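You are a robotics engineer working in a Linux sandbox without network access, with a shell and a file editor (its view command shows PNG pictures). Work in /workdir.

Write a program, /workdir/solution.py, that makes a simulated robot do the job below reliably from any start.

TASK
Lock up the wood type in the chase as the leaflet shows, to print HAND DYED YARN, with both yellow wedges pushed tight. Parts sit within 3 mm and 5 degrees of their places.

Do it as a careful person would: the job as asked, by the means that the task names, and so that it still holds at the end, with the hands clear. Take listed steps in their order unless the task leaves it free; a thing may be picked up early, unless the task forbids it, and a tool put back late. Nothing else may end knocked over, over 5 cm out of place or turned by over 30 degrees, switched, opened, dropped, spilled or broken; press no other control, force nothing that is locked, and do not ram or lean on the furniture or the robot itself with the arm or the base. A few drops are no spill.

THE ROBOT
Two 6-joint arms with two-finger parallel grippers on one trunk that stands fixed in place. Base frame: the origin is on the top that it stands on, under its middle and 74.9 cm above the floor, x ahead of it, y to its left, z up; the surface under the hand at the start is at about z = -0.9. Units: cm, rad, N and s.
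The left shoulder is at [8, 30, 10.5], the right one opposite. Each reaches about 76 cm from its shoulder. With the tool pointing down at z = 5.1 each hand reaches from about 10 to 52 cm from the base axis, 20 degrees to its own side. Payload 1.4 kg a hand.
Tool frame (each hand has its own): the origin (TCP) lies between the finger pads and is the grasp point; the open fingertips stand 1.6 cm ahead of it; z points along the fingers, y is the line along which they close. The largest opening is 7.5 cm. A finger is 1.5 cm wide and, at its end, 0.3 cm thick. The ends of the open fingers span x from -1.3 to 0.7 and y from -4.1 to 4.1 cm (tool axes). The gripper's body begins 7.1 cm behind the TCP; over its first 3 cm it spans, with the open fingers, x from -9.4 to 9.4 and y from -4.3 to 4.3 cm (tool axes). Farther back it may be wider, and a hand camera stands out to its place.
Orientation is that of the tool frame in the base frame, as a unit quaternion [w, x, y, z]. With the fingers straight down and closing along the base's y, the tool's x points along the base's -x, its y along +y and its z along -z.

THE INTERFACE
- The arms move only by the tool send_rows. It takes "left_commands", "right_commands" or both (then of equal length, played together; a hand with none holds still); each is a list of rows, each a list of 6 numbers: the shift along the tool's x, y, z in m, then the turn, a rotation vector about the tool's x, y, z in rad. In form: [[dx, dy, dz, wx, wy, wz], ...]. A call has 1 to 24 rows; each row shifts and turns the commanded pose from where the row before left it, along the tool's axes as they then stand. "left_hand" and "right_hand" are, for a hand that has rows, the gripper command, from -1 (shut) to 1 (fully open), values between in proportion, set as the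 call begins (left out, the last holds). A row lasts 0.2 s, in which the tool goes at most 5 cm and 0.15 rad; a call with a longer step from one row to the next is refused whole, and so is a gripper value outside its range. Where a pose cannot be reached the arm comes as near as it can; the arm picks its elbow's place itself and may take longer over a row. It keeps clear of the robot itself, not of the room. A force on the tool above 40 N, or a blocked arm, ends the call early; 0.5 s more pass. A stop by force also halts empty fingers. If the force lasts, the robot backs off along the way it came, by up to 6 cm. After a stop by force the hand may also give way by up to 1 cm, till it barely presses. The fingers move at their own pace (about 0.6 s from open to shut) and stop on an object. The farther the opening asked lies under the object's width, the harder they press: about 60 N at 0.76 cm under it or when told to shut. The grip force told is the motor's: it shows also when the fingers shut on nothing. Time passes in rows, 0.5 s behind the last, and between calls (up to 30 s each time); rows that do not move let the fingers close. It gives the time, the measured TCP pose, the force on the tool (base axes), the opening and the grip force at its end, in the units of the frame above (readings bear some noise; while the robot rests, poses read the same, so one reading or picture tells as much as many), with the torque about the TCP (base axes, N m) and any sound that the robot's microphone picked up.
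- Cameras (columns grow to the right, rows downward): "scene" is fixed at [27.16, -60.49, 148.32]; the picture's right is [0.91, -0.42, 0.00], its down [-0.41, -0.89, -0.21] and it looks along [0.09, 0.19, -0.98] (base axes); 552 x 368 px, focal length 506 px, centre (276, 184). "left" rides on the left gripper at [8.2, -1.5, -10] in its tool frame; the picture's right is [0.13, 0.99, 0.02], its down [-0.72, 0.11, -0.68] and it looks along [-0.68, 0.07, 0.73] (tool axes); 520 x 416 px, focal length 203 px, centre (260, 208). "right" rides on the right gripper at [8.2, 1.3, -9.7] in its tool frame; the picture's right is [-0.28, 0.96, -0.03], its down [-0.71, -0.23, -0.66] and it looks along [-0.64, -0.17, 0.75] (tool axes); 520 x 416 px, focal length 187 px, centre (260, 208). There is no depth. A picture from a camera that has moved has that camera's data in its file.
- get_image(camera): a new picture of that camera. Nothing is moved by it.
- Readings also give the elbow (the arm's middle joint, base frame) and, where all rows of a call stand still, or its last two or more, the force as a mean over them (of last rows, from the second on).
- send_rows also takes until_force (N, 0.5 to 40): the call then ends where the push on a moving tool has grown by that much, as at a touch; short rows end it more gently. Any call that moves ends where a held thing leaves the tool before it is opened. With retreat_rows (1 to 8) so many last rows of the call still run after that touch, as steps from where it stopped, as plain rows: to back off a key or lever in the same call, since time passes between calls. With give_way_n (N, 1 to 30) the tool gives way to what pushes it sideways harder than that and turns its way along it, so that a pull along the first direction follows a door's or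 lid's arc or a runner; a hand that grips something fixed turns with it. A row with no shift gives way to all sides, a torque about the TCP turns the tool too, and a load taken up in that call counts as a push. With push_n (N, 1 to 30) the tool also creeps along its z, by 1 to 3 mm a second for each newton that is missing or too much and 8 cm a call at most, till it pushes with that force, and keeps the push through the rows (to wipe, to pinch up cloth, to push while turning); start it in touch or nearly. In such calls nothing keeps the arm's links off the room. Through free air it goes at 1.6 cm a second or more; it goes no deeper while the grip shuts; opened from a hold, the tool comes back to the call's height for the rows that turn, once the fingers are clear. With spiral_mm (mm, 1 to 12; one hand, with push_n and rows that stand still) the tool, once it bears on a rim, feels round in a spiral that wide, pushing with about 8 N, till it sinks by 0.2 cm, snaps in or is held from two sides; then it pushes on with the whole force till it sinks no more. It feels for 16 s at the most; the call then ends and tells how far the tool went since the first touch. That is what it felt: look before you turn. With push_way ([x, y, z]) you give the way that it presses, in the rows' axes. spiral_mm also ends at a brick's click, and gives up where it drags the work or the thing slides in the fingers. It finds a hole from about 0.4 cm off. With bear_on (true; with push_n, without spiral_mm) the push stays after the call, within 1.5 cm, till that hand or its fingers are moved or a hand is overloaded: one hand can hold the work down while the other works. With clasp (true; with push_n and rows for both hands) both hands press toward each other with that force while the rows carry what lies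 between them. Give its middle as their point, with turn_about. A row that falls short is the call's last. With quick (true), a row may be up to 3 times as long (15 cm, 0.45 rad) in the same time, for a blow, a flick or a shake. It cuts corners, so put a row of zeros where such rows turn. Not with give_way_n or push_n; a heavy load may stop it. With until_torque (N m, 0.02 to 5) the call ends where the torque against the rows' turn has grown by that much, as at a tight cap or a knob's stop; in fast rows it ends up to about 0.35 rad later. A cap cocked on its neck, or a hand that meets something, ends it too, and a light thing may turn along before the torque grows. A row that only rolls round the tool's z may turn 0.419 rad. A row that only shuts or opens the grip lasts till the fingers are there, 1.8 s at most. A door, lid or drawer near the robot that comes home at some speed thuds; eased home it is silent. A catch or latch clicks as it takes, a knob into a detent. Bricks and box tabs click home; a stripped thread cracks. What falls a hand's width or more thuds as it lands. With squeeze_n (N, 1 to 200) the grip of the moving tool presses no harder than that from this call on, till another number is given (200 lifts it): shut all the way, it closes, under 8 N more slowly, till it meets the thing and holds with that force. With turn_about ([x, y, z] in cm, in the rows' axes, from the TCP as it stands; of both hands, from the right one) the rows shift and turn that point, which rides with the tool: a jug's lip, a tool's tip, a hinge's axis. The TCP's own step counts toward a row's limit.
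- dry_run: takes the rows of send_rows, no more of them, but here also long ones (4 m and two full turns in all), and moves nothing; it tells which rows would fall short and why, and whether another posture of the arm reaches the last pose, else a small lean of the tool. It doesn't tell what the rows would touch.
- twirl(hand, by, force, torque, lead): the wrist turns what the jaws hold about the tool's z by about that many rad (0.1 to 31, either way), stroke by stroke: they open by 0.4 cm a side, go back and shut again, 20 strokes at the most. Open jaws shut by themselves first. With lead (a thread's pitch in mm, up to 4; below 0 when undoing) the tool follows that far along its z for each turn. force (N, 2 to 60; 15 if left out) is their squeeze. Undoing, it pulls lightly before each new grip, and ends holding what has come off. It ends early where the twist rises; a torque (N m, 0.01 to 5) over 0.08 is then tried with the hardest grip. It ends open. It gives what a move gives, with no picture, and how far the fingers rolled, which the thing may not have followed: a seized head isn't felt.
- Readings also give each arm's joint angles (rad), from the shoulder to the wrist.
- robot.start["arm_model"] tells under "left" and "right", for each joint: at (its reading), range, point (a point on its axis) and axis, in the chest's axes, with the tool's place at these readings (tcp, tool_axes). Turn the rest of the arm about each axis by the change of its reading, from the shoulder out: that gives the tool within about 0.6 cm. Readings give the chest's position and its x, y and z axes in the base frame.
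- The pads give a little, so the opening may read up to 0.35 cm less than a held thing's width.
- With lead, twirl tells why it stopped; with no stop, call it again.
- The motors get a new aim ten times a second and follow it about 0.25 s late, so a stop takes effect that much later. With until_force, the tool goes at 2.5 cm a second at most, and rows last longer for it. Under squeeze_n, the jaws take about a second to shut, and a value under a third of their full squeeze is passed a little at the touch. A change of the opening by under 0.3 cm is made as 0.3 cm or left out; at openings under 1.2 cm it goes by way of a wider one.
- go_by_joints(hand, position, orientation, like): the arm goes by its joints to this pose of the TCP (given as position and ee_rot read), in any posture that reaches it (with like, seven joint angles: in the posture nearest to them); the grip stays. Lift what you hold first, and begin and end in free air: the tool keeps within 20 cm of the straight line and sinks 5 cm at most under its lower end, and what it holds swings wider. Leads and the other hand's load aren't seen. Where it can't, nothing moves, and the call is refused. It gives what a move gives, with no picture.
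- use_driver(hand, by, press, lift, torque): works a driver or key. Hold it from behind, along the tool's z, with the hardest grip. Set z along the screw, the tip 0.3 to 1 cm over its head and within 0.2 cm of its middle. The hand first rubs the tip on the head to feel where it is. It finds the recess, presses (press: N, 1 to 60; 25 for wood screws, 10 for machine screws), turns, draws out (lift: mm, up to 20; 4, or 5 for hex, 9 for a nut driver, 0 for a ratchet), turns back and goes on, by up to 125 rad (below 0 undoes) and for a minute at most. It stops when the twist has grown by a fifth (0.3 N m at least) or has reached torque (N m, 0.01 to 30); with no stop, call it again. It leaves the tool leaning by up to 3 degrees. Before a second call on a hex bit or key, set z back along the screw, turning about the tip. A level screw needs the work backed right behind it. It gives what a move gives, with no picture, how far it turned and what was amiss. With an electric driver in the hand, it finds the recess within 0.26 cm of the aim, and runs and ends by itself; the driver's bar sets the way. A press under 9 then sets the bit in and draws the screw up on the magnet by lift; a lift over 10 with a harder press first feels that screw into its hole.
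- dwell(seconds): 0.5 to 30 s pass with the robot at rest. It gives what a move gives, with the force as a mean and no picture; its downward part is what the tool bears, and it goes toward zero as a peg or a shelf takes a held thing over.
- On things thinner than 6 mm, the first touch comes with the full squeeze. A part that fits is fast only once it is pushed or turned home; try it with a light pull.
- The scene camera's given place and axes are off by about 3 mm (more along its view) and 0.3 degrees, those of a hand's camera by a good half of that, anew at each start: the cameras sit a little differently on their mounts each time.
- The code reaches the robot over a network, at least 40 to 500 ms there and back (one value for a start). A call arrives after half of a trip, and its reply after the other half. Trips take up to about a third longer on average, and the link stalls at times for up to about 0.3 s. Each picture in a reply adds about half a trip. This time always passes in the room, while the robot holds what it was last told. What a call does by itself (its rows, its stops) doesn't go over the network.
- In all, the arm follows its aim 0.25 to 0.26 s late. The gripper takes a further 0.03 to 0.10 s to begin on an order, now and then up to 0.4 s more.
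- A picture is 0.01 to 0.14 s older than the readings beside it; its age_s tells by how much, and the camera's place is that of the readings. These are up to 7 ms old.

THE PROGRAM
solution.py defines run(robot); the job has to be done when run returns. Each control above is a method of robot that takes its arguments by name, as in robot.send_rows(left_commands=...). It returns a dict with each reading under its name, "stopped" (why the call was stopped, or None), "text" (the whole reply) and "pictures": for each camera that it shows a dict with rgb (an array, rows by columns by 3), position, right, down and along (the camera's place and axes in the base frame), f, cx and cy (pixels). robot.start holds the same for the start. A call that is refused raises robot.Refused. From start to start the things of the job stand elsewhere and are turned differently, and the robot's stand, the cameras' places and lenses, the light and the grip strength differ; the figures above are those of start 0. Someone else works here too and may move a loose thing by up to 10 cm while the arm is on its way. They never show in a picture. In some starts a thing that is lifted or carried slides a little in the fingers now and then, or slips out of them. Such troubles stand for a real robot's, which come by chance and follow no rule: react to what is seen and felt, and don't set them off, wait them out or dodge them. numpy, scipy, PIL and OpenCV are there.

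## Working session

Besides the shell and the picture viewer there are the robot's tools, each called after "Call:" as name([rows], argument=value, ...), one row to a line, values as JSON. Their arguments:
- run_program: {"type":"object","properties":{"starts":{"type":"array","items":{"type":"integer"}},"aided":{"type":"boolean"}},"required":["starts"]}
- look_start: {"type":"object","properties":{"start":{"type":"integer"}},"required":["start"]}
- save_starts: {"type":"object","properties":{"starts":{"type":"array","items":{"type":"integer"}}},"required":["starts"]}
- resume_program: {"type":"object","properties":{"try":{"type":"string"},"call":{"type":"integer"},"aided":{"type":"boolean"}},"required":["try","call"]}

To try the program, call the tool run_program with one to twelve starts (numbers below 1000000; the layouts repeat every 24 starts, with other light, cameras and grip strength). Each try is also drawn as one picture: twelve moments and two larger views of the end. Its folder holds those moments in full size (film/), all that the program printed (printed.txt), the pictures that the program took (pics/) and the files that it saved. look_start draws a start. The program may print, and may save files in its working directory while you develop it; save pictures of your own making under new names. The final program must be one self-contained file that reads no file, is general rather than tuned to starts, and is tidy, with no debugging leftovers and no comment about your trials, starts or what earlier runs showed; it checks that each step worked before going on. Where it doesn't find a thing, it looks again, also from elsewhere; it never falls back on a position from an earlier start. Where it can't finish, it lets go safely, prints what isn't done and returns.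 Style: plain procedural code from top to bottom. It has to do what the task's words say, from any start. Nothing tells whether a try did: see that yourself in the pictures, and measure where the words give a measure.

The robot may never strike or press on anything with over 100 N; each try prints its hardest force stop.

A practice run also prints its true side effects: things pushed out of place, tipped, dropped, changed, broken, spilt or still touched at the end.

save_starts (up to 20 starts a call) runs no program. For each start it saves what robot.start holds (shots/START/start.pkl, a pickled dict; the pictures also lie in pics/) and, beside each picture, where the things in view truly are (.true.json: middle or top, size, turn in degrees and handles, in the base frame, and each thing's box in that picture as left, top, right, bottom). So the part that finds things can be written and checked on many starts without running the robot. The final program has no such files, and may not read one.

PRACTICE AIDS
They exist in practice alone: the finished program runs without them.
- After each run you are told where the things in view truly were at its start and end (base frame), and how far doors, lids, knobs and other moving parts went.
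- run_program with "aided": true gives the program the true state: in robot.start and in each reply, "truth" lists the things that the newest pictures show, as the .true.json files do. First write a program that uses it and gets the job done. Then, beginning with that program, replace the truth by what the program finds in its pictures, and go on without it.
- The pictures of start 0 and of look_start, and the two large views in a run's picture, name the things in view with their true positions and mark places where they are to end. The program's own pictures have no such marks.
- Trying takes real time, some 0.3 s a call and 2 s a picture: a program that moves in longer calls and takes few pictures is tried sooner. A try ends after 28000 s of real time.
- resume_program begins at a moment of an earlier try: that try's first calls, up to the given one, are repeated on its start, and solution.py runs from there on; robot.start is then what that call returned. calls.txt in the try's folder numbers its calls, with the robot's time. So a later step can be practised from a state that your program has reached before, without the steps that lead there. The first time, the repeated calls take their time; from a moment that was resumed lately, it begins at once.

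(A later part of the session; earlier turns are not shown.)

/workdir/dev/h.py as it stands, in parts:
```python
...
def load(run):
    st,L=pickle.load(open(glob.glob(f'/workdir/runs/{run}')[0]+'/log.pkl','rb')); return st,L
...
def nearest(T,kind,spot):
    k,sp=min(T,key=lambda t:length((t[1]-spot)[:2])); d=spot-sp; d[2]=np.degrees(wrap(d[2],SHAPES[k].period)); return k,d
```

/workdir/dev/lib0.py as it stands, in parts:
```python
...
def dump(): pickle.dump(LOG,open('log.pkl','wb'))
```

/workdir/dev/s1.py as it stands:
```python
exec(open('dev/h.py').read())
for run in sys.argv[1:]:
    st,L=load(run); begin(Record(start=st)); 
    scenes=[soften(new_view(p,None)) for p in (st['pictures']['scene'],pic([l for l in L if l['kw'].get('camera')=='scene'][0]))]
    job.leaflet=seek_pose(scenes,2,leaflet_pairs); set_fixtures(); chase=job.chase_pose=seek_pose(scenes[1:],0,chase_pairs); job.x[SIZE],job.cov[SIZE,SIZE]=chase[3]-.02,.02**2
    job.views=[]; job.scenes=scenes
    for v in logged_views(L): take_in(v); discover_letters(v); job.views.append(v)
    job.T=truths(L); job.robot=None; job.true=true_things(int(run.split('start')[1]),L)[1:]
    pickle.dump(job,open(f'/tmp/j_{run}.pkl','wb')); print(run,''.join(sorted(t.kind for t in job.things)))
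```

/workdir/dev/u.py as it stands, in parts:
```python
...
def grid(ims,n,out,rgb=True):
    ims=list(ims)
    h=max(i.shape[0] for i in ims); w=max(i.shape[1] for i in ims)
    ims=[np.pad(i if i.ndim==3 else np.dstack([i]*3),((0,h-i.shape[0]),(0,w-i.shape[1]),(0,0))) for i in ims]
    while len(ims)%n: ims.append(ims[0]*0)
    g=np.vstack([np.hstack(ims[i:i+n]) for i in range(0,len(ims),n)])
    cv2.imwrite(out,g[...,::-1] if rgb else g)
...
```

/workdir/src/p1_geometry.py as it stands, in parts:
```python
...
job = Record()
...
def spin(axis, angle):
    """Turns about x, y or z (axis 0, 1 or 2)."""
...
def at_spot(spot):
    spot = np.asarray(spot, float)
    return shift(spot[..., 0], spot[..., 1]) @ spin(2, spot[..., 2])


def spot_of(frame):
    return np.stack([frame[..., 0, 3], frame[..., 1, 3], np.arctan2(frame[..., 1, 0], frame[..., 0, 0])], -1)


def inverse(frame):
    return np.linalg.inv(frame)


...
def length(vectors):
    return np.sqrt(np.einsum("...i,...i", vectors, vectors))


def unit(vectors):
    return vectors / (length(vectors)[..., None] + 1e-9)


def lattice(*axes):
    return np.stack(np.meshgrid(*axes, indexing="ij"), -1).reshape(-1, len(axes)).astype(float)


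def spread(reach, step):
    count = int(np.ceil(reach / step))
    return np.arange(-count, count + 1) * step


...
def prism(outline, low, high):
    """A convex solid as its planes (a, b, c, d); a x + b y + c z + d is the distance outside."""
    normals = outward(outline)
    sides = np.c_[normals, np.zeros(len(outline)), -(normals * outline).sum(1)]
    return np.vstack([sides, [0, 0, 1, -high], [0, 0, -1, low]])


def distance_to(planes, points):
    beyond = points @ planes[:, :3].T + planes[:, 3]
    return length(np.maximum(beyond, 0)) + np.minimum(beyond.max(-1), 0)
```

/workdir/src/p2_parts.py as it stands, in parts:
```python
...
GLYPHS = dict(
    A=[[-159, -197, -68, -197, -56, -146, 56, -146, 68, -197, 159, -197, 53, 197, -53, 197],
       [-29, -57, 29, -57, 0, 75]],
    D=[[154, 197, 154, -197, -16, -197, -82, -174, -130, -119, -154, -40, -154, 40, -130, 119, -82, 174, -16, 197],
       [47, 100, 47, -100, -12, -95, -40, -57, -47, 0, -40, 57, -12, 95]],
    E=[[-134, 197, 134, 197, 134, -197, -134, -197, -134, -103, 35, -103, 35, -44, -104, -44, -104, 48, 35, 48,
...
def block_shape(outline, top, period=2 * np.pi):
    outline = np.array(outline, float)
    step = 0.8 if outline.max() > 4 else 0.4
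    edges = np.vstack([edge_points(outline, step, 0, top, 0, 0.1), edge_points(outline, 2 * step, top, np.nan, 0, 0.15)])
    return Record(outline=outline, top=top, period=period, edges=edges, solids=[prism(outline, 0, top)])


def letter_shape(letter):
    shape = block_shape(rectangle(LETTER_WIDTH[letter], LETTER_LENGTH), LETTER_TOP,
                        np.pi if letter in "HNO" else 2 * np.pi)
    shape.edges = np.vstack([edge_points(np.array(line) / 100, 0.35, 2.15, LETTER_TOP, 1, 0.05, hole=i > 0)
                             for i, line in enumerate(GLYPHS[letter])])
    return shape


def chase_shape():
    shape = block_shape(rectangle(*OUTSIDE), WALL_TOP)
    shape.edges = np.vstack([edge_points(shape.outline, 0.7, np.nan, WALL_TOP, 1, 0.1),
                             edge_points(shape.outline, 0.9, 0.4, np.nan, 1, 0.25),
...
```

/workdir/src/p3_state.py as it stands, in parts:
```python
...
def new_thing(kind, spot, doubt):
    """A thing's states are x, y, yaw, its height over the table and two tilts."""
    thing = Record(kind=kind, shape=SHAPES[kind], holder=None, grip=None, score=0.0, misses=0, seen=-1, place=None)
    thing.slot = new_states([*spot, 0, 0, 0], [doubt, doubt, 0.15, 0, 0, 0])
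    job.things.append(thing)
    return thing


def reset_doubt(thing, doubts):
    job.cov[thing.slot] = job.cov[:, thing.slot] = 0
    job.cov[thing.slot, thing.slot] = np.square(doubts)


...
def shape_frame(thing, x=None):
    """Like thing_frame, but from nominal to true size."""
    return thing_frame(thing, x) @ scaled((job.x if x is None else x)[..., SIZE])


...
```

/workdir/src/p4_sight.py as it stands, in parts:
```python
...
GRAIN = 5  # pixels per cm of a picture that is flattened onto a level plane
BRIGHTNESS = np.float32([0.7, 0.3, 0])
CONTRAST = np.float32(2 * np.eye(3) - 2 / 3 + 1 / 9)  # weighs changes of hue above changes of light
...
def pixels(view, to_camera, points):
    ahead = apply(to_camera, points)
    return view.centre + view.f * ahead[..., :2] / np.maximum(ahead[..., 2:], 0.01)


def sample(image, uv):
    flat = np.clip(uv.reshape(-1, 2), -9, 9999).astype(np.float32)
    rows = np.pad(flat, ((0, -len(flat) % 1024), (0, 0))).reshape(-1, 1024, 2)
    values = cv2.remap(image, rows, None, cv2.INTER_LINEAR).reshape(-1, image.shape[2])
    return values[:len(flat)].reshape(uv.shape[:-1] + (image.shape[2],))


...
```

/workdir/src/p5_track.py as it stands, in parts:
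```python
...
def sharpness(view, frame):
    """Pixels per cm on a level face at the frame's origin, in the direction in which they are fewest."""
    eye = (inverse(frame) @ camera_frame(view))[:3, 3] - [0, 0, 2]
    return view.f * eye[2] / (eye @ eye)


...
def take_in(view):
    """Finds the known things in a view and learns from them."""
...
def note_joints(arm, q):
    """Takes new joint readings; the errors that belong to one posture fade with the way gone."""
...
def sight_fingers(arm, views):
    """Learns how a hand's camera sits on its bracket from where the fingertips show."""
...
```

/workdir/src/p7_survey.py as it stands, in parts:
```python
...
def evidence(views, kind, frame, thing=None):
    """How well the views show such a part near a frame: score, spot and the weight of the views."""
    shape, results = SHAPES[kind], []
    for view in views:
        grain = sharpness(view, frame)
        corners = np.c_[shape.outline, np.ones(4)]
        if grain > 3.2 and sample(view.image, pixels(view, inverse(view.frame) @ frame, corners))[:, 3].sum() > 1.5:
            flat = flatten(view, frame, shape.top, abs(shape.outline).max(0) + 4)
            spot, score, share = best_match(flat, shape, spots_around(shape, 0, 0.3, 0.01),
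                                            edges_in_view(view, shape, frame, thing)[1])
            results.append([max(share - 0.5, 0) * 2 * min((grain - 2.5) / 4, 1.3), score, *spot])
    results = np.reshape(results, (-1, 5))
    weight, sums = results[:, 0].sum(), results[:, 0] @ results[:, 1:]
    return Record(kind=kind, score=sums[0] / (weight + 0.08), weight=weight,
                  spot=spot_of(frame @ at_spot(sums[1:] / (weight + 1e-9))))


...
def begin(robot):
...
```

Call:
run_program(starts=[28,29,33,38,43,44,46,47], aided=true)

```text
start 28: the program ran to its end; ended at 167 s after 53 calls; force stops 0; side effects: none; picture: runs/016_start28/film.png
truly, at the start (base frame, cm): iron chase middle [37.7, -16.8, 0.3], turned -56.0 degrees; letter d block middle [39.6, -40.7, 0.6], turned 141.0 degrees; letter n block middle [13.9, -21.4, 0.6], turned -109.0 degrees; letter a block middle [9.4, -14.4, 0.6], turned -11.0 degrees; letter h block middle [50.3, -46.5, 0.6], turned -64.0 degrees; furniture strip middle [36.5, -35.6, 0.3], turned -137.0 degrees; letter d block middle [74.6, -26.3, 0.6], turned -84.0 degrees; letter e block middle [33.5, 4.9, 0.6], turned 146.0 degrees; letter y block middle [19.3, -7.5, 0.6], turned 15.0 degrees; letter d block middle [12.1, -0.9, 0.6], turned 28.0 degrees; furniture strip middle [58.1, -57.7, 0.3], turned 136.0 degrees; letter n block middle [21.9, 16.0, 0.6], turned -3.0 degrees; letter r block middle [57.6, -41.8, 0.6], turned 2.0 degrees; letter a block middle [37.6, 13.4, 0.6], turned 139.0 degrees; dark taper stick middle [58.1, -32.8, 0.3], turned -39.0 degrees; red taper stick middle [69.6, -39.6, 0.3], turned -155.0 degrees
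truly, at the end (base frame, cm): iron chase middle [37.7, -16.8, 0.3], turned -56.0 degrees; letter d block middle [39.6, -40.7, 0.6], turned 141.0 degrees; letter n block middle [13.9, -21.4, 0.6], turned -109.0 degrees; letter a block middle [9.4, -14.4, 0.6], turned -11.0 degrees; letter h block middle [50.3, -46.5, 0.6], turned -64.0 degrees; furniture strip middle [36.5, -35.6, 0.3], turned -137.0 degrees; letter d block middle [74.6, -26.3, 0.6], turned -84.0 degrees; letter e block middle [33.5, 4.9, 0.6], turned 146.0 degrees; letter y block middle [19.3, -7.5, 0.6], turned 15.0 degrees; letter d block middle [12.1, -0.9, 0.6], turned 28.0 degrees; furniture strip middle [58.1, -57.7, 0.3], turned 136.0 degrees; letter n block middle [21.9, 16.0, 0.6], turned -3.0 degrees; letter r block middle [57.6, -41.8, 0.6], turned 2.0 degrees; letter a block middle [37.6, 13.4, 0.6], turned 139.0 degrees; letter y block middle [-5.5, -8.2, 0.6], turned -131.0 degrees; dark taper stick middle [58.1, -32.8, 0.3], turned -39.0 degrees
calls 53 real 177 cpu 40

start 29: the program ran to its end; ended at 186 s after 55 calls; force stops 0; side effects: none; picture: runs/016_start29/film.png
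truly, at the start (base frame, cm): iron chase middle [41.0, -18.7, 0.1], turned -47.0 degrees; letter d block middle [46.5, -2.7, 0.4], turned -48.0 degrees; letter n block middle [37.1, 10.6, 0.4], turned -148.0 degrees; letter a block middle [63.0, -35.8, 0.4], turned -165.0 degrees; letter h block middle [65.1, -54.7, 0.4], turned 98.0 degrees; furniture strip middle [51.0, -42.0, 0.1], turned -121.0 degrees; letter d block middle [9.0, -9.0, 0.4], turned -161.0 degrees; letter e block middle [-2.6, -10.8, 0.4], turned 145.0 degrees; letter y block middle [37.5, 2.3, 0.4], turned 128.0 degrees; letter d block middle [64.6, -28.7, 0.4], turned 109.0 degrees; furniture strip middle [43.4, -40.2, 0.1], turned -104.0 degrees; letter n block middle [25.5, -37.4, 0.4], turned -165.0 degrees; letter a block middle [22.2, -12.3, 0.4], turned 24.0 degrees; letter y block middle [31.7, -5.7, 0.4], turned -26.0 degrees; dark taper stick middle [28.2, -27.8, 0.1], turned -41.0 degrees; red taper stick middle [38.6, -53.1, 0.1], turned -20.0 degrees
truly, at the end (base frame, cm): iron chase middle [41.0, -18.7, 0.1], turned -47.0 degrees; letter d block middle [46.5, -2.7, 0.4], turned -48.0 degrees; letter n block middle [37.1, 10.6, 0.4], turned -148.0 degrees; letter a block middle [63.0, -35.8, 0.4], turned -165.0 degrees; letter h block middle [65.1, -54.7, 0.4], turned 98.0 degrees; furniture strip middle [51.0, -42.0, 0.1], turned -121.0 degrees; letter d block middle [9.0, -9.0, 0.4], turned -161.0 degrees; letter e block middle [-2.6, -10.8, 0.4], turned 145.0 degrees; letter y block middle [37.5, 2.3, 0.4], turned 128.0 degrees; letter d block middle [64.6, -28.7, 0.4], turned 109.0 degrees; furniture strip middle [43.4, -40.2, 0.1], turned -104.0 degrees; letter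 r block middle [15.5, -20.9, 0.4], turned 33.0 degrees; letter a block middle [22.2, -12.3, 0.4], turned 24.0 degrees; letter y block middle [31.7, -5.7, 0.4], turned -26.0 degrees; dark taper stick middle [28.2, -27.8, 0.1], turned -41.0 degrees; red taper stick middle [38.6, -53.1, 0.1], turned -20.0 degrees
calls 55 real 187 cpu 40

start 33: the program ran to its end; ended at 196 s after 54 calls; force stops 0; side effects: none; picture: runs/016_start33/film.png
truly, at the start (base frame, cm): iron chase middle [32.5, -17.3, 0.0], turned -81.0 degrees; letter d block middle [51.3, 12.2, 0.4], turned 114.0 degrees; letter n block middle [35.4, 18.6, 0.4], turned 97.0 degrees; letter a block middle [11.5, -0.1, 0.4], turned 141.0 degrees; letter h block middle [20.1, -1.4, 0.4], turned 5.0 degrees; furniture strip middle [24.3, -36.5, 0.1], turned 8.0 degrees; letter d block middle [41.4, -51.5, 0.4], turned 143.0 degrees; letter e block middle [48.9, -14.4, 0.4], turned -56.0 degrees; letter y block middle [10.9, 14.0, 0.4], turned -176.0 degrees; letter d block middle [26.8, 7.7, 0.4], turned 49.0 degrees; furniture strip middle [23.0, -42.2, 0.1], turned -163.0 degrees; letter n block middle [16.4, -18.1, 0.4], turned -50.0 degrees; letter r block middle [47.0, -5.9, 0.4], turned 117.0 degrees; letter a block middle [50.8, -27.9, 0.4], turned 149.0 degrees; letter y block middle [42.2, 5.6, 0.4], turned 4.0 degrees; dark taper stick middle [21.4, -55.3, 0.1], turned 161.0 degrees
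truly, at the end (base frame, cm): iron chase middle [32.5, -17.3, 0.0], turned -81.0 degrees; letter d block middle [51.3, 12.2, 0.4], turned 114.0 degrees; letter n block middle [35.4, 18.6, 0.4], turned 97.0 degrees; letter a block middle [11.5, -0.1, 0.4], turned 141.0 degrees; letter h block middle [20.1, -1.4, 0.4], turned 5.0 degrees; furniture strip middle [24.3, -36.5, 0.1], turned 8.0 degrees; letter d block middle [41.4, -51.5, 0.4], turned 143.0 degrees; letter e block middle [48.9, -14.4, 0.4], turned -56.0 degrees; letter y block middle [10.9, 14.0, 0.4], turned -176.0 degrees; letter d block middle [26.8, 7.7, 0.4], turned 49.0 degrees; furniture strip middle [23.0, -42.2, 0.1], turned -163.0 degrees; letter n block middle [16.4, -18.1, 0.4], turned -50.0 degrees; letter r block middle [47.0, -5.9, 0.4], turned 117.0 degrees; letter a block middle [50.8, -27.9, 0.4], turned 149.0 degrees; letter y block middle [42.2, 5.6, 0.4], turned 4.0 degrees; dark taper stick middle [21.4, -55.3, 0.1], turned 161.0 degrees
calls 54 real 198 cpu 41

start 38: the program ran to its end; ended at 145 s after 50 calls; force stops 0; side effects: none; picture: runs/016_start38/film.png
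truly, at the start (base frame, cm): iron chase middle [44.5, 9.4, 0.7], turned 13.0 degrees; letter d block middle [49.7, 26.6, 1.0], turned -161.0 degrees; letter n block middle [29.6, 2.4, 1.0], turned -13.0 degrees; letter a block middle [75.3, 25.2, 1.0], turned 53.0 degrees; letter h block middle [27.3, 9.4, 1.0], turned 140.0 degrees; furniture strip middle [58.1, 7.7, 0.8], turned 99.0 degrees; letter d block middle [38.6, -12.6, 1.0], turned -166.0 degrees; letter e block middle [38.6, 24.1, 1.0], turned 88.0 degrees; letter y block middle [18.7, 16.4, 1.0], turned 115.0 degrees; letter d block middle [20.4, -12.7, 1.0], turned -54.0 degrees; furniture strip middle [74.0, 14.3, 0.8], turned -5.0 degrees; letter n block middle [51.7, -6.6, 1.0], turned 22.0 degrees; letter r block middle [6.4, 9.7, 1.0], turned -15.0 degrees; letter a block middle [13.7, 1.3, 1.0], turned -73.0 degrees; letter y block middle [45.3, -12.6, 1.0], turned -104.0 degrees; dark taper stick middle [61.4, 24.7, 0.8], turned -129.0 degrees
truly, at the end (base frame, cm): iron chase middle [44.5, 9.4, 0.7], turned 13.0 degrees; letter d block middle [49.7, 26.6, 1.0], turned -161.0 degrees; letter n block middle [29.6, 2.4, 1.0], turned -13.0 degrees; letter a block middle [75.3, 25.2, 1.0], turned 53.0 degrees; letter h block middle [27.3, 9.4, 1.0], turned 140.0 degrees; furniture strip middle [58.1, 7.7, 0.8], turned 99.0 degrees; letter d block middle [38.6, -12.6, 1.0], turned -166.0 degrees; letter e block middle [38.6, 24.1, 1.0], turned 88.0 degrees; letter y block middle [18.7, 16.4, 1.0], turned 115.0 degrees; letter d block middle [20.4, -12.7, 1.0], turned -54.0 degrees; furniture strip middle [74.0, 14.3, 0.8], turned -5.0 degrees; letter n block middle [51.7, -6.6, 1.0],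 turned 22.0 degrees; letter r block middle [6.4, 9.7, 1.0], turned -15.0 degrees; letter a block middle [13.7, 1.3, 1.0], turned -73.0 degrees; letter y block middle [45.3, -12.6, 1.0], turned -104.0 degrees; dark taper stick middle [61.4, 24.7, 0.8], turned -129.0 degrees
calls 50 real 164 cpu 39

start 43: the program ran to its end; ended at 198 s after 59 calls; force stops 0; side effects: none; picture: runs/016_start43/film.png
truly, at the start (base frame, cm): iron chase middle [30.4, -8.8, 0.3], turned -83.0 degrees; letter d block middle [46.0, 1.1, 0.6], turned -17.0 degrees; letter n block middle [13.4, 12.1, 0.6], turned 58.0 degrees; letter a block middle [10.9, 4.3, 0.6], turned -137.0 degrees; letter h block middle [39.9, -28.3, 0.6], turned 170.0 degrees; furniture strip middle [29.9, -37.1, 0.4], turned -177.0 degrees; letter d block middle [47.2, -28.0, 0.6], turned 47.0 degrees; letter e block middle [14.9, 28.0, 0.6], turned -122.0 degrees; letter y block middle [22.5, 21.2, 0.6], turned -32.0 degrees; letter d block middle [21.8, 11.0, 0.6], turned 19.0 degrees; furniture strip middle [16.5, -32.7, 0.4], turned -83.0 degrees; letter n block middle [33.6, 28.9, 0.6], turned 134.0 degrees; letter r block middle [39.9, -43.1, 0.6], turned 112.0 degrees; letter a block middle [30.2, 8.9, 0.6], turned -16.0 degrees; letter y block middle [44.3, 9.4, 0.6], turned -108.0 degrees; dark taper stick middle [13.0, -16.6, 0.4], turned -69.0 degrees
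truly, at the end (base frame, cm): iron chase middle [30.4, -8.8, 0.3], turned -83.0 degrees; letter d block middle [46.0, 1.1, 0.6], turned -17.0 degrees; letter n block middle [13.4, 12.1, 0.6], turned 58.0 degrees; letter a block middle [10.9, 4.3, 0.6], turned -137.0 degrees; letter h block middle [39.9, -28.3, 0.6], turned 170.0 degrees; furniture strip middle [29.9, -37.1, 0.4], turned -177.0 degrees; letter d block middle [47.2, -28.0, 0.6], turned 47.0 degrees; letter e block middle [14.9, 28.0, 0.6], turned -122.0 degrees; letter y block middle [22.5, 21.2, 0.6], turned -32.0 degrees; furniture strip middle [16.5, -32.7, 0.4], turned -83.0 degrees; letter n block middle [33.6, 28.9, 0.6], turned 134.0 degrees; letter r block middle [39.9, -43.1, 0.6], turned 112.0 degrees; letter a block middle [30.2, 8.9, 0.6], turned -16.0 degrees; letter y block middle [44.3, 9.4, 0.6], turned -108.0 degrees; dark taper stick middle [13.0, -16.6, 0.4], turned -69.0 degrees; red taper stick middle [32.3, -23.4, 0.4], turned -173.0 degrees
calls 59 real 203 cpu 43

start 44: the program ran to its end; ended at 155 s after 51 calls; force stops 0; side effects: none; picture: runs/016_start44/film.png
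truly, at the start (base frame, cm): iron chase middle [40.6, -26.3, 0.5], turned -50.0 degrees; letter d block middle [41.9, -4.0, 0.8], turned -101.0 degrees; letter n block middle [51.7, -14.2, 0.8], turned 74.0 degrees; letter a block middle [27.8, -38.5, 0.8], turned 54.0 degrees; letter h block middle [58.3, -21.6, 0.8], turned -56.0 degrees; furniture strip middle [79.2, -39.2, 0.5], turned -41.0 degrees; letter d block middle [35.0, -10.1, 0.8], turned -21.0 degrees; letter e block middle [21.7, -2.2, 0.8], turned -144.0 degrees; letter y block middle [62.2, -28.6, 0.8], turned 89.0 degrees; letter d block middle [26.2, -45.1, 0.8], turned 160.0 degrees; furniture strip middle [50.5, -42.9, 0.5], turned 36.0 degrees; letter n block middle [72.5, -48.2, 0.8], turned -132.0 degrees; letter r block middle [13.4, -8.2, 0.8], turned 112.0 degrees; letter a block middle [39.0, 11.0, 0.8], turned -123.0 degrees; letter y block middle [44.0, -60.6, 0.8], turned -5.0 degrees; dark taper stick middle [54.1, -48.2, 0.5], turned -158.0 degrees
truly, at the end (base frame, cm): iron chase middle [40.6, -26.3, 0.5], turned -50.0 degrees; letter d block middle [41.9, -4.0, 0.8], turned -101.0 degrees; letter n block middle [51.7, -14.2, 0.8], turned 74.0 degrees; letter a block middle [27.8, -38.5, 0.8], turned 54.0 degrees; letter h block middle [58.3, -21.6, 0.8], turned -56.0 degrees; furniture strip middle [79.2, -39.2, 0.5], turned -41.0 degrees; letter d block middle [35.0, -10.1, 0.8], turned -21.0 degrees; letter e block middle [21.7, -2.2, 0.8], turned -144.0 degrees; letter y block middle [62.2, -28.6, 0.8], turned 89.0 degrees; letter d block middle [26.2, -45.1, 0.8], turned 160.0 degrees; furniture strip middle [50.5, -42.9, 0.5], turned 36.0 degrees; letter n block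 middle [72.5, -48.2, 0.8], turned -132.0 degrees; letter r block middle [13.4, -8.2, 0.8], turned 112.0 degrees; letter a block middle [39.0, 11.0, 0.8], turned -123.0 degrees; letter y block middle [44.0, -60.6, 0.8], turned -5.0 degrees; dark taper stick middle [54.1, -48.2, 0.5], turned -158.0 degrees
calls 51 real 169 cpu 39

start 46: the program ran to its end; ended at 180 s after 55 calls; force stops 0; side effects: none; picture: runs/016_start46/film.png
truly, at the start (base frame, cm): iron chase middle [22.4, -17.4, 0.3], turned -85.0 degrees; letter d block middle [-2.6, 9.1, 0.6], turned -126.0 degrees; letter n block middle [20.4, 7.7, 0.6], turned -130.0 degrees; letter a block middle [36.3, 16.5, 0.6], turned -146.0 degrees; letter h block middle [31.9, 28.5, 0.6], turned -96.0 degrees; furniture strip middle [23.0, -32.9, 0.3], turned 13.0 degrees; letter d block middle [5.6, 16.0, 0.6], turned 84.0 degrees; letter e block middle [36.8, -32.1, 0.6], turned 16.0 degrees; letter y block middle [36.4, -3.7, 0.6], turned 92.0 degrees; letter d block middle [32.7, 2.4, 0.6], turned 121.0 degrees; furniture strip middle [16.6, -47.8, 0.3], turned 103.0 degrees; letter n block middle [40.7, -14.9, 0.6], turned -101.0 degrees; letter r block middle [41.0, -41.2, 0.6], turned 5.0 degrees; letter a block middle [19.7, 23.5, 0.6], turned 52.0 degrees; letter y block middle [12.8, 16.0, 0.6], turned 177.0 degrees; dark taper stick middle [49.1, -31.8, 0.3], turned 18.0 degrees
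truly, at the end (base frame, cm): iron chase middle [22.4, -17.4, 0.3], turned -85.0 degrees; letter d block middle [-2.6, 9.1, 0.6], turned -126.0 degrees; letter n block middle [20.4, 7.7, 0.6], turned -130.0 degrees; letter a block middle [36.3, 16.5, 0.6], turned -146.0 degrees; letter h block middle [31.9, 28.5, 0.6], turned -96.0 degrees; furniture strip middle [23.0, -32.9, 0.3], turned 13.0 degrees; letter d block middle [5.6, 16.0, 0.6], turned 84.0 degrees; letter e block middle [36.8, -32.1, 0.6], turned 16.0 degrees; letter y block middle [36.4, -3.7, 0.6], turned 92.0 degrees; letter d block middle [32.7, 2.4, 0.6], turned 121.0 degrees; furniture strip middle [16.6, -47.8, 0.3], turned 103.0 degrees; letter n block middle [40.7, -14.9, 0.6], turned -101.0 degrees; letter r block middle [41.0, -41.2, 0.6], turned 5.0 degrees; letter a block middle [19.7, 23.5, 0.6], turned 52.0 degrees; letter y block middle [12.8, 16.0, 0.6], turned 177.0 degrees; dark taper stick middle [49.1, -31.8, 0.3], turned 18.0 degrees
calls 55 real 186 cpu 41

start 47: the program ran to its end; ended at 181 s after 60 calls; force stops 0; side effects: none; picture: runs/016_start47/film.png
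truly, at the start (base frame, cm): iron chase middle [28.5, 1.2, 0.0], turned -80.0 degrees; letter d block middle [10.8, 3.8, 0.3], turned 98.0 degrees; letter n block middle [42.2, -19.5, 0.3], turned -120.0 degrees; letter h block middle [8.9, -2.2, 0.3], turned 23.0 degrees; furniture strip middle [21.4, -19.9, 0.0], turned 19.0 degrees; letter d block middle [44.2, -6.9, 0.3], turned 165.0 degrees; letter e block middle [51.5, 21.3, 0.3], turned -10.0 degrees; letter y block middle [25.0, 35.0, 0.3], turned -91.0 degrees; letter d block middle [18.4, 16.9, 0.3], turned 86.0 degrees; furniture strip middle [40.0, -29.2, 0.0], turned -110.0 degrees; letter n block middle [28.2, 27.9, 0.3], turned 13.0 degrees; letter r block middle [48.4, -32.3, 0.3], turned 114.0 degrees; letter a block middle [42.3, 15.2, 0.3], turned 156.0 degrees; letter y block middle [1.2, 14.0, 0.3], turned 108.0 degrees; dark taper stick middle [26.3, -33.9, 0.0], turned -3.0 degrees; red taper stick middle [24.3, -27.8, 0.0], turned 1.0 degrees
truly, at the end (base frame, cm): iron chase middle [28.5, 1.2, 0.0], turned -80.0 degrees; letter d block middle [10.8, 3.8, 0.3], turned 98.0 degrees; letter n block middle [42.2, -19.5, 0.3], turned -120.0 degrees; letter a block middle [14.3, 36.5, 0.3], turned -123.0 degrees; letter h block middle [8.9, -2.2, 0.3], turned 23.0 degrees; furniture strip middle [21.4, -19.9, 0.0], turned 19.0 degrees; letter d block middle [44.2, -6.9, 0.3], turned 165.0 degrees; letter e block middle [51.5, 21.3, 0.3], turned -10.0 degrees; letter y block middle [25.0, 35.0, 0.3], turned -91.0 degrees; letter d block middle [18.4, 16.9, 0.3], turned 86.0 degrees; furniture strip middle [40.0, -29.2, 0.0], turned -110.0 degrees; letter n block middle [28.2, 27.9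, 0.3], turned 13.0 degrees; letter r block middle [48.4, -32.3, 0.3], turned 114.0 degrees; letter a block middle [42.3, 15.2, 0.3], turned 156.0 degrees; letter y block middle [1.2, 14.0, 0.3], turned 108.0 degrees; dark taper stick middle [26.3, -33.9, 0.0], turned -3.0 degrees
calls 60 real 193 cpu 48
```

```bash
cd /workdir && for d in runs/016_*; do echo $d $(head -1 $d/notes.txt | sed 's/.*chase//') $(grep -c failed $d/notes.txt) $(grep -c STOP $d/notes.txt) $(grep -E "^[0-9]+ (left|right)" $d/notes.txt | cut -d' ' -f2 | cut -c1 | paste -s -d'') $(tail -1 $d/notes.txt); done
python dev/s1.py 016_start28 016_start29 016_start33 016_start38 >/dev/null & python dev/s1.py 016_start43 016_start44 016_start46 016_start47 > /dev/null; wait
cat > dev/c1.py <<'E'
# calibrate cameras against the truth, save views with true things
exec(open('dev/h.py').read())
loosen0=loosen; loosen=lambda *a:None
for f in sorted(glob.glob('/tmp/j_*.pkl'))[int(sys.argv[1])::2]:
    vars(job).update(vars(pickle.load(open(f,'rb')))); views=job.views; old=job.things; x0=job.x.copy(); s,z=job.true
    off=np.median([nearest(job.T,t.kind,job.x[t.slot[:3]])[1] for t in old],0)
    st=load(f[7:-4])[0]; arms=job.arms; begin(Record(start=st)); n=len(job.x); job.x[:]=x0[:n]; job.arms=arms; job.robot=None
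    for a in arms: job.x[a.stand[:2]]-=off[:2]; job.x[a.stand[3]]+=z-x0[0]
    job.x[:2]=z,s; job.cov[0,0]=job.cov[1,1]=0
    for k,sp in job.T:
        if k in GLYPHS: reset_doubt(new_thing(k,sp,.03),[.03,.03,.005,0,0,0])
    for _ in range(2):
        for v in views: note_joints(v.arm,v.q); v.frame=None; take_in(v); v.n=sum(t.seen==job.looks for t in job.things)
    o=[]
    for a in arms:
        V=[v for v in views if v.arm is a]
        if len(V)>6:
            b=job.x[a.bracket].copy(); X,C=job.x.copy(),job.cov.copy(); job.cov[:]=0; job.cov[a.bracket[[0,1,3]],a.bracket[[0,1,3]]]=9; sight_fingers(a,V); o+=[(b-job.x[a.bracket])[[0,1,3]],np.sqrt(np.diag(C))[a.bracket[[0,1,3]]]]; job.x,job.cov=X,C
    for k,sp in job.T:
        if k not in GLYPHS: reset_doubt(new_thing(k,sp,.03),[.03,.03,.005,0,0,0])
    print(f[7:-4],*o); pickle.dump(job,open(f.replace('j_','c_'),'wb'))
E
python dev/c1.py 0 & python dev/c1.py 1; wait
```

```text
runs/016_start28 [ 37.9 -17.95 5.3 1. ] 0 0 53 right 0.12 AADDDEHHHNNRSYY
runs/016_start29 [ 41.05 -19. 5.45 0.99] 0 0 55 right 0.08 AADDDHNNRSYYY
runs/016_start33 [ 32.6 -17.55 4.87 1.09] 0 0 54 right 0.09 AADDDDEHNNRYYYY
runs/016_start38 [44.95 9.45 0.23 1.01] 0 0 50 right 0.17 ADDEHNNOORYY
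runs/016_start43 [29.35 -8.4 4.82 1.04] 2 1 59 left 0.12 AADDDEHNNORYYY
runs/016_start44 [ 40.7 -26.85 5.4 1.07] 0 0 51 right 0.15 AADDDEHNNORYYY
runs/016_start46 [ 22.4 -16.9 4.79 0.98] 0 0 55 right 0.13 AADDDDEHNNRYYY
runs/016_start47 [28.7 1.15 4.89 0.94] 8 2 60 right 0.15 AADDDEHNNRSYYY
014_start2 [-0.01  0.11 -0.29] [0.07 0.05 0.09]
015_start12 [-0.05  0.1  -0.14] [0.07 0.05 0.09]
016_start29 [ 0.04  0.1  -0.09] [0.08 0.06 0.1 ]
016_start38 [-0.03  0.02 -0.05] [0.07 0.06 0.09]
016_start44 [-0.02  0.07 -0.07] [0.08 0.06 0.1 ]
016_start47 [-0.07  0.01 -0.04] [0.07 0.06 0.12]
014_start0 [-0.01  0.03  0.03] [0.07 0.07 0.1 ]
014_start7 [-0.01  0.07 -0.02] [0.07 0.06 0.1 ]
016_start28 [0.01 0.03 0.02] [0.07 0.04 0.1 ]
016_start33 [-0.02  0.03  0.1 ] [0.07 0.06 0.1 ]
016_start43 [-0.08 -0.    0.05] [0.07 0.06 0.14] [-0.07  0.08 -0.08] [0.09 0.1  0.13]
016_start46 [-0.04  0.08 -0.04] [0.08 0.08 0.1 ]paste: option requires an argument -- 'd'
Try 'paste --help' for more information.
paste: option requires an argument -- 'd'
Try 'paste --help' for more information.
paste: option requires an argument -- 'd'
Try 'paste --help' for more information.
paste: option requires an argument -- 'd'
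Try 'paste --help' for more information.
paste: option requires an argument -- 'd'
Try 'paste --help' for more information.
paste: option requires an argument -- 'd'
Try 'paste --help' for more information.
paste: option requires an argument -- 'd'
Try 'paste --help' for more information.
paste: option requires an argument -- 'd'
Try 'paste --help' for more information.
```

```bash
cd /workdir && grep -h -A1 STOP runs/016_*/notes.txt | sed 's/.*right hand/right hand/; s/.*left hand/left hand/' | cut -c1-170; cat > dev/c2.py <<'E'
exec(open('dev/h.py').read())
import collections
M=collections.defaultdict(list)
for f in sorted(glob.glob('/tmp/c_*.pkl')):
    vars(job).update(vars(pickle.load(open(f,'rb'))))
    for v in job.views:
        if v.n<2: continue
        for t in job.things:
            if t.kind not in GLYPHS: continue
            fr=shape_frame(t); eye=(inverse(fr)@v.frame)[:3,3]
            if sharpness(v,fr)<6.5 or length(eye[:2])>.7*eye[2]: continue
            P=lattice(spread(2.5,.02)[::-1],spread(2.2,.02),[2.31])[:,[1,0,2]]; uv=pixels(v,inverse(v.frame)@fr,P)
            if sample(v.image,uv)[:,3].min()<.9: continue
            if evidence([v],t.kind,fr,t).score<.4: continue
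            M[t.kind].append(sample(v.rgb,uv).reshape(251,-1,3))
ims=[]
for k,v in sorted(M.items()):
    im=np.clip(np.mean(v,0)*1.5,0,255).astype(np.uint8); im=cv2.resize(im,None,fx=1.6,fy=1.6); print(k,len(v),end=' ')
    for line in GLYPHS[k]:
        p=(np.reshape(line,(-1,2))/100*[1,-1])*80+(np.array(im.shape[1::-1])-1)/2; cv2.polylines(im,[(p*16).astype(np.int32)],True,(0,255,0),1,cv2.LINE_AA,4)
    ims.append(im)
grid(ims,4,'v/a.png')
E
python dev/c2.py
```

```text
55 STOP None ot: [0.466, 0.295, 0.816, -0.172] right_wrist_force: [-0.2, -0.1, 0.4] right_wrist_torque: [0.01, 0.0, 0.02] right_finger_gap: 7.5 right_gripper_force: 0.1 r
55 look failed the arm fell short
--
right hand out of reach, approached as far as the arm can: row 2 (row 2: the arm would meet the robot's body; short by 1.2 cm and 0.052 rad) right joints allow a turn abo
54 look failed the arm fell short
right hand out of reach, approached as far as the arm can: row 1 (row 1: the arm would meet the robot's body; short by 0.5 cm and 0.017 rad) right joints allow a turn abo
56 look failed the arm fell short
A 29 D 36 E 14 H 17 N 25 R 17 Y 26 
```

View /workdir/v/a.png

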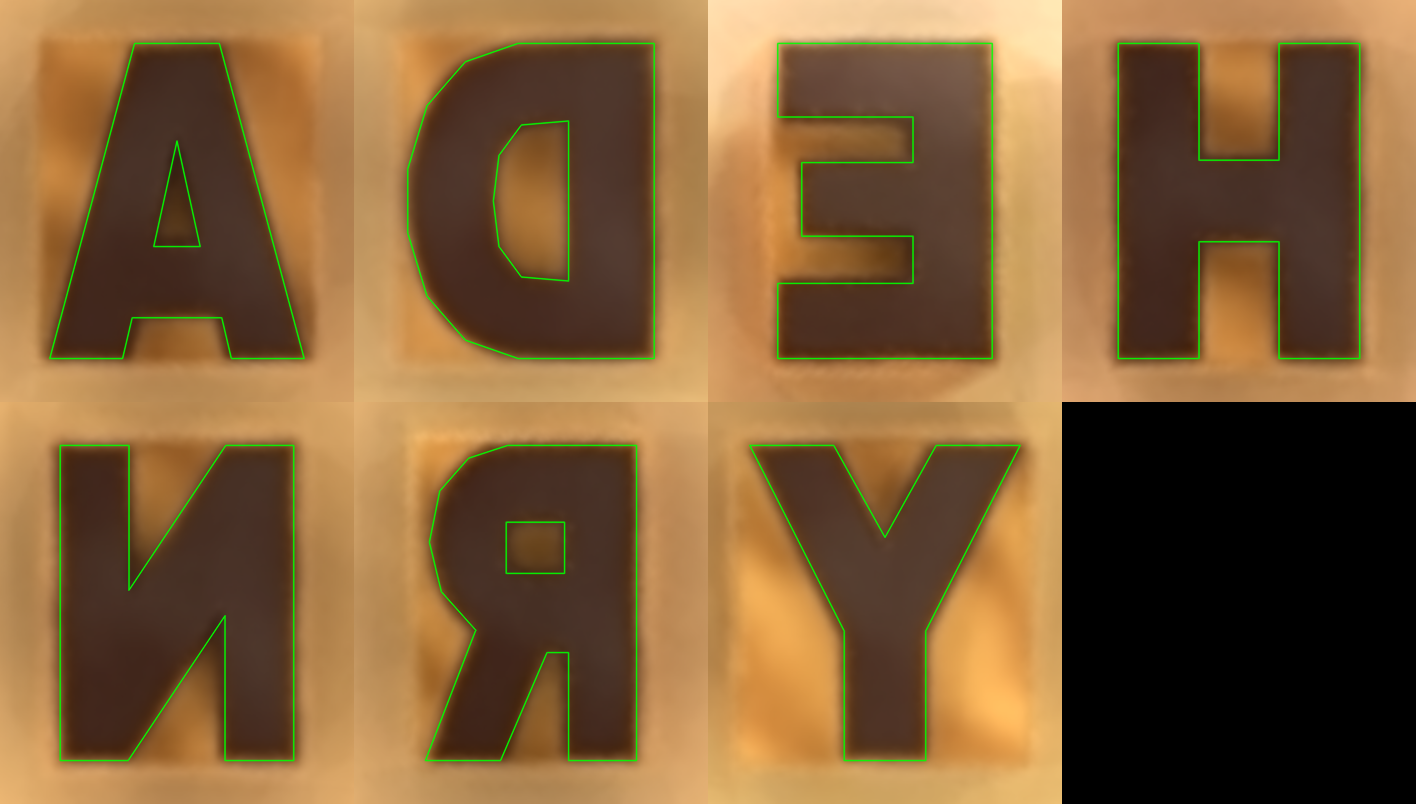

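```bash
cd /workdir && cat > dev/c3.py <<'E'
exec(open('dev/h.py').read())
import collections
RIV=dict(A='Y',D='OD',E='RE',H='N',N='H',R='RE',Y='A')
for k in map(float,sys.argv[1:]):
  BRIGHTNESS[:]=np.array([.7,.3,-k])*(1+k/2); R=collections.defaultdict(list); single=[]
  for f in sorted(glob.glob('/tmp/c_*.pkl')):
    vars(job).update(vars(pickle.load(open(f,'rb'))))
    for t in job.things:
        if t.kind not in GLYPHS or (t.kind=='Y' and 'start2.' in f): continue
        fr=shape_frame(t); a=evidence(job.views,t.kind,fr,t).score
        b=max(evidence(job.views,r,fr@spin(2,np.pi*(r==t.kind or r in 'AY')),t).score for r in RIV[t.kind]); R[t.kind].append((a,a-b))
        single+=[e.score for e in (evidence([v],t.kind,fr,t) for v in job.views) if e.weight>.5]
  print(k,'single',np.percentile(single,[1,3,10,50]),*[f'{c} {np.min(v,0)}{np.median(v,0)}' for c,v in sorted(R.items())])
E
python dev/c3.py 0 .4 & python dev/c3.py .25 .6; wait
```

```text
0.25 single [0.47 0.54 0.64 0.76] A [ 0.57 -0.02][0.73 0.1 ] D [0.39 0.01][0.86 0.07] E [0.48 0.06][0.8  0.19] H [0.8  0.11][0.84 0.13] N [0.69 0.03][0.76 0.08] R [0.59 0.15][0.82 0.26] Y [ 0.41 -0.11][0.83 0.32]
0.6 single [0.54 0.61 0.68 0.75] A [ 0.56 -0.04][0.74 0.1 ] D [ 0.33 -0.01][0.84 0.05] E [0.61 0.12][0.77 0.19] H [0.76 0.09][0.82 0.12] N [0.68 0.04][0.76 0.07] R [0.65 0.19][0.81 0.25] Y [0.68 0.1 ][0.82 0.32]
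0.0 single [0.44 0.51 0.61 0.75] A [ 0.55 -0.01][0.7  0.09] D [ 0.39 -0.01][0.85 0.08] E [0.47 0.06][0.79 0.2 ] H [0.77 0.1 ][0.83 0.13] N [0.66 0.02][0.75 0.08] R [0.54 0.14][0.82 0.25] Y [ 0.33 -0.13][0.82 0.3 ]
0.4 single [0.49 0.56 0.66 0.76] A [ 0.59 -0.02][0.74 0.1 ] D [0.38 0.01][0.86 0.06] E [0.55 0.11][0.79 0.2 ] H [0.79 0.11][0.83 0.13] N [0.69 0.03][0.77 0.08] R [0.63 0.16][0.82 0.26] Y [ 0.5  -0.05][0.83 0.32]
```

```bash
cd /workdir && python - <<'E'
p='/workdir/src/p2_parts.py'; s=open(p).read()
s=s.replace('''    return Record(outline=outline, top=top, period=period, edges=edges, solids=[prism(outline, 0, top)])
''','''    solid, face = prism(outline, 0, top), lattice(spread(8, step / 2), spread(3, step / 2), [top / 2])
    face = face[distance_to(solid, face) < -0.15] * [1, 1, 1.94]
    return Record(outline=outline, top=top, period=period, edges=edges, solids=[solid], face=face, ink=None)
''').replace('''                             for i, line in enumerate(GLYPHS[letter])])
''','''                             for i, line in enumerate(GLYPHS[letter])])
    depths = np.array([[cv2.pointPolygonTest(np.float32(line).reshape(-1, 2) / 100, (x, y), True)
                        for x, y, _ in shape.face] for line in GLYPHS[letter]])
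    depths[1:] *= -1
    ink = np.clip(depths.min(0), -0.3, 0.1)
    shape.ink = unit(ink - ink.mean())
''')
open(p,'w').write(s)
p='/workdir/src/p4_sight.py'; s=open(p).read()
s=s.replace("BRIGHTNESS = np.float32([0.7, 0.3, 0])","BRIGHTNESS = np.float32([0.86, 0.37, -0.55])  # blue counts against it, which cancels white glare")
open(p,'w').write(s)
p='/workdir/src/p7_survey.py'; s=open(p).read()
s=s.replace('''            results.append([max(share - 0.5, 0) * 2 * min((grain - 2.5) / 4, 1.3), score, *spot])
    results = np.reshape(results, (-1, 5))
''','''            face = sample(view.image, pixels(view, inverse(view.frame) @ frame @ at_spot(spot), shape.face))
            free = face[:, 3] > 0.99
            if free.mean() > 0.4:
                if kind in GLYPHS:
                    ink, light = shape.ink[free], face[free, :3] @ BRIGHTNESS
                    score = (score - unit(ink - ink.mean()) @ unit(light - light.mean())) / 2
                results.append([max(share - 0.5, 0) * min(grain / 2 - 1.25, 2.6), score, *spot, *face[free, :3].mean(0)])
    results = np.reshape(results, (-1, 8))
''').replace('''weight=weight,
                  spot=spot_of(frame @ at_spot(sums[1:] / (weight + 1e-9))))''','''weight=weight, colour=sums[4:] / (weight + 1e-9),
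                  spot=spot_of(frame @ at_spot(sums[1:4] / (weight + 1e-9))))''')
open(p,'w').write(s)
E
sed -i 's/R\[t.kind\].append((a,a-b))/R[t.kind].append((a,a-b)); a<.5 and print(f,t.kind,a,job.x[t.slot[:2]])/' dev/c3.py; python dev/c3.py 0.2 & python dev/c3.py .45; wait
```

```text
/tmp/c_014_start0.pkl D 0.3987343041578928 [13.42  2.31]
0.45 single [0.54 0.61 0.71 0.79] A [ 0.66 -0.  ][0.82 0.08] D [0.4  0.02][0.86 0.07] E [0.51 0.12][0.81 0.31] H [0.79 0.11][0.85 0.12] N [0.72 0.09][0.8  0.13] R [0.63 0.23][0.83 0.36] Y [0.67 0.02][0.88 0.26]
/tmp/c_014_start0.pkl D 0.40492440808928154 [13.42  2.31]
/tmp/c_016_start29.pkl E 0.3694008024397697 [ -2.59 -10.8 ]
0.2 single [0.42 0.52 0.69 0.79] A [0.66 0.01][0.8  0.09] D [0.4  0.03][0.86 0.08] E [0.37 0.05][0.8  0.31] H [0.8  0.09][0.86 0.12] N [0.7  0.08][0.8  0.13] R [0.56 0.18][0.84 0.36] Y [ 0.55 -0.03][0.88 0.25]
```

```bash
cd /workdir && cat > dev/c4.py <<'E'
exec(open('dev/h.py').read())
ims=[]
for f in sorted(glob.glob('/tmp/c_*.pkl')):
    vars(job).update(vars(pickle.load(open(f,'rb'))))
    for t in job.things:
        if t.kind not in 'AYDER' or (t.kind=='Y' and 'start2.' in f): continue
        fr=shape_frame(t); a=evidence(job.views,t.kind,fr,t).score; b=evidence(job.views,dict(A='Y',Y='A').get(t.kind,'O'),fr@spin(2,np.pi),t).score
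        if a<.66 or a-b<.035:
            V=sorted([(evidence([v],t.kind,fr,t),i) for i,v in enumerate(job.views)],key=lambda e:-e[0].weight)[:5]; print(f[7:],t.kind,'%.2f %.2f'%(a,b))
            for e,i in V:
                v=job.views[i]; P=lattice(spread(3.5,.05)[::-1],spread(3.5,.05),[2.31])[:,[1,0,2]]
                im=sample(v.rgb,pixels(v,inverse(v.frame)@fr,P)).reshape(141,-1,3).copy(); cv2.putText(im,'%s%.2f w%.1f'%(t.kind,e.score,e.weight),(0,12),0,.45,(0,0,255)); ims.append(im)
grid(ims,10,'v/a.png')
E
python dev/c4.py
```

```text
014_start0.pkl D 0.40 0.33
014_start7.pkl R 0.63 0.35
015_start12.pkl E 0.61 0.32
015_start12.pkl Y 0.67 0.65
016_start29.pkl D 0.80 0.77
016_start29.pkl E 0.51 0.20
016_start38.pkl D 0.84 0.82
016_start38.pkl A 0.66 0.66
016_start38.pkl D 0.86 0.83
016_start43.pkl D 0.78 0.75
016_start43.pkl E 0.65 0.34
016_start46.pkl D 0.81 0.79
016_start46.pkl A 0.75 0.74
```

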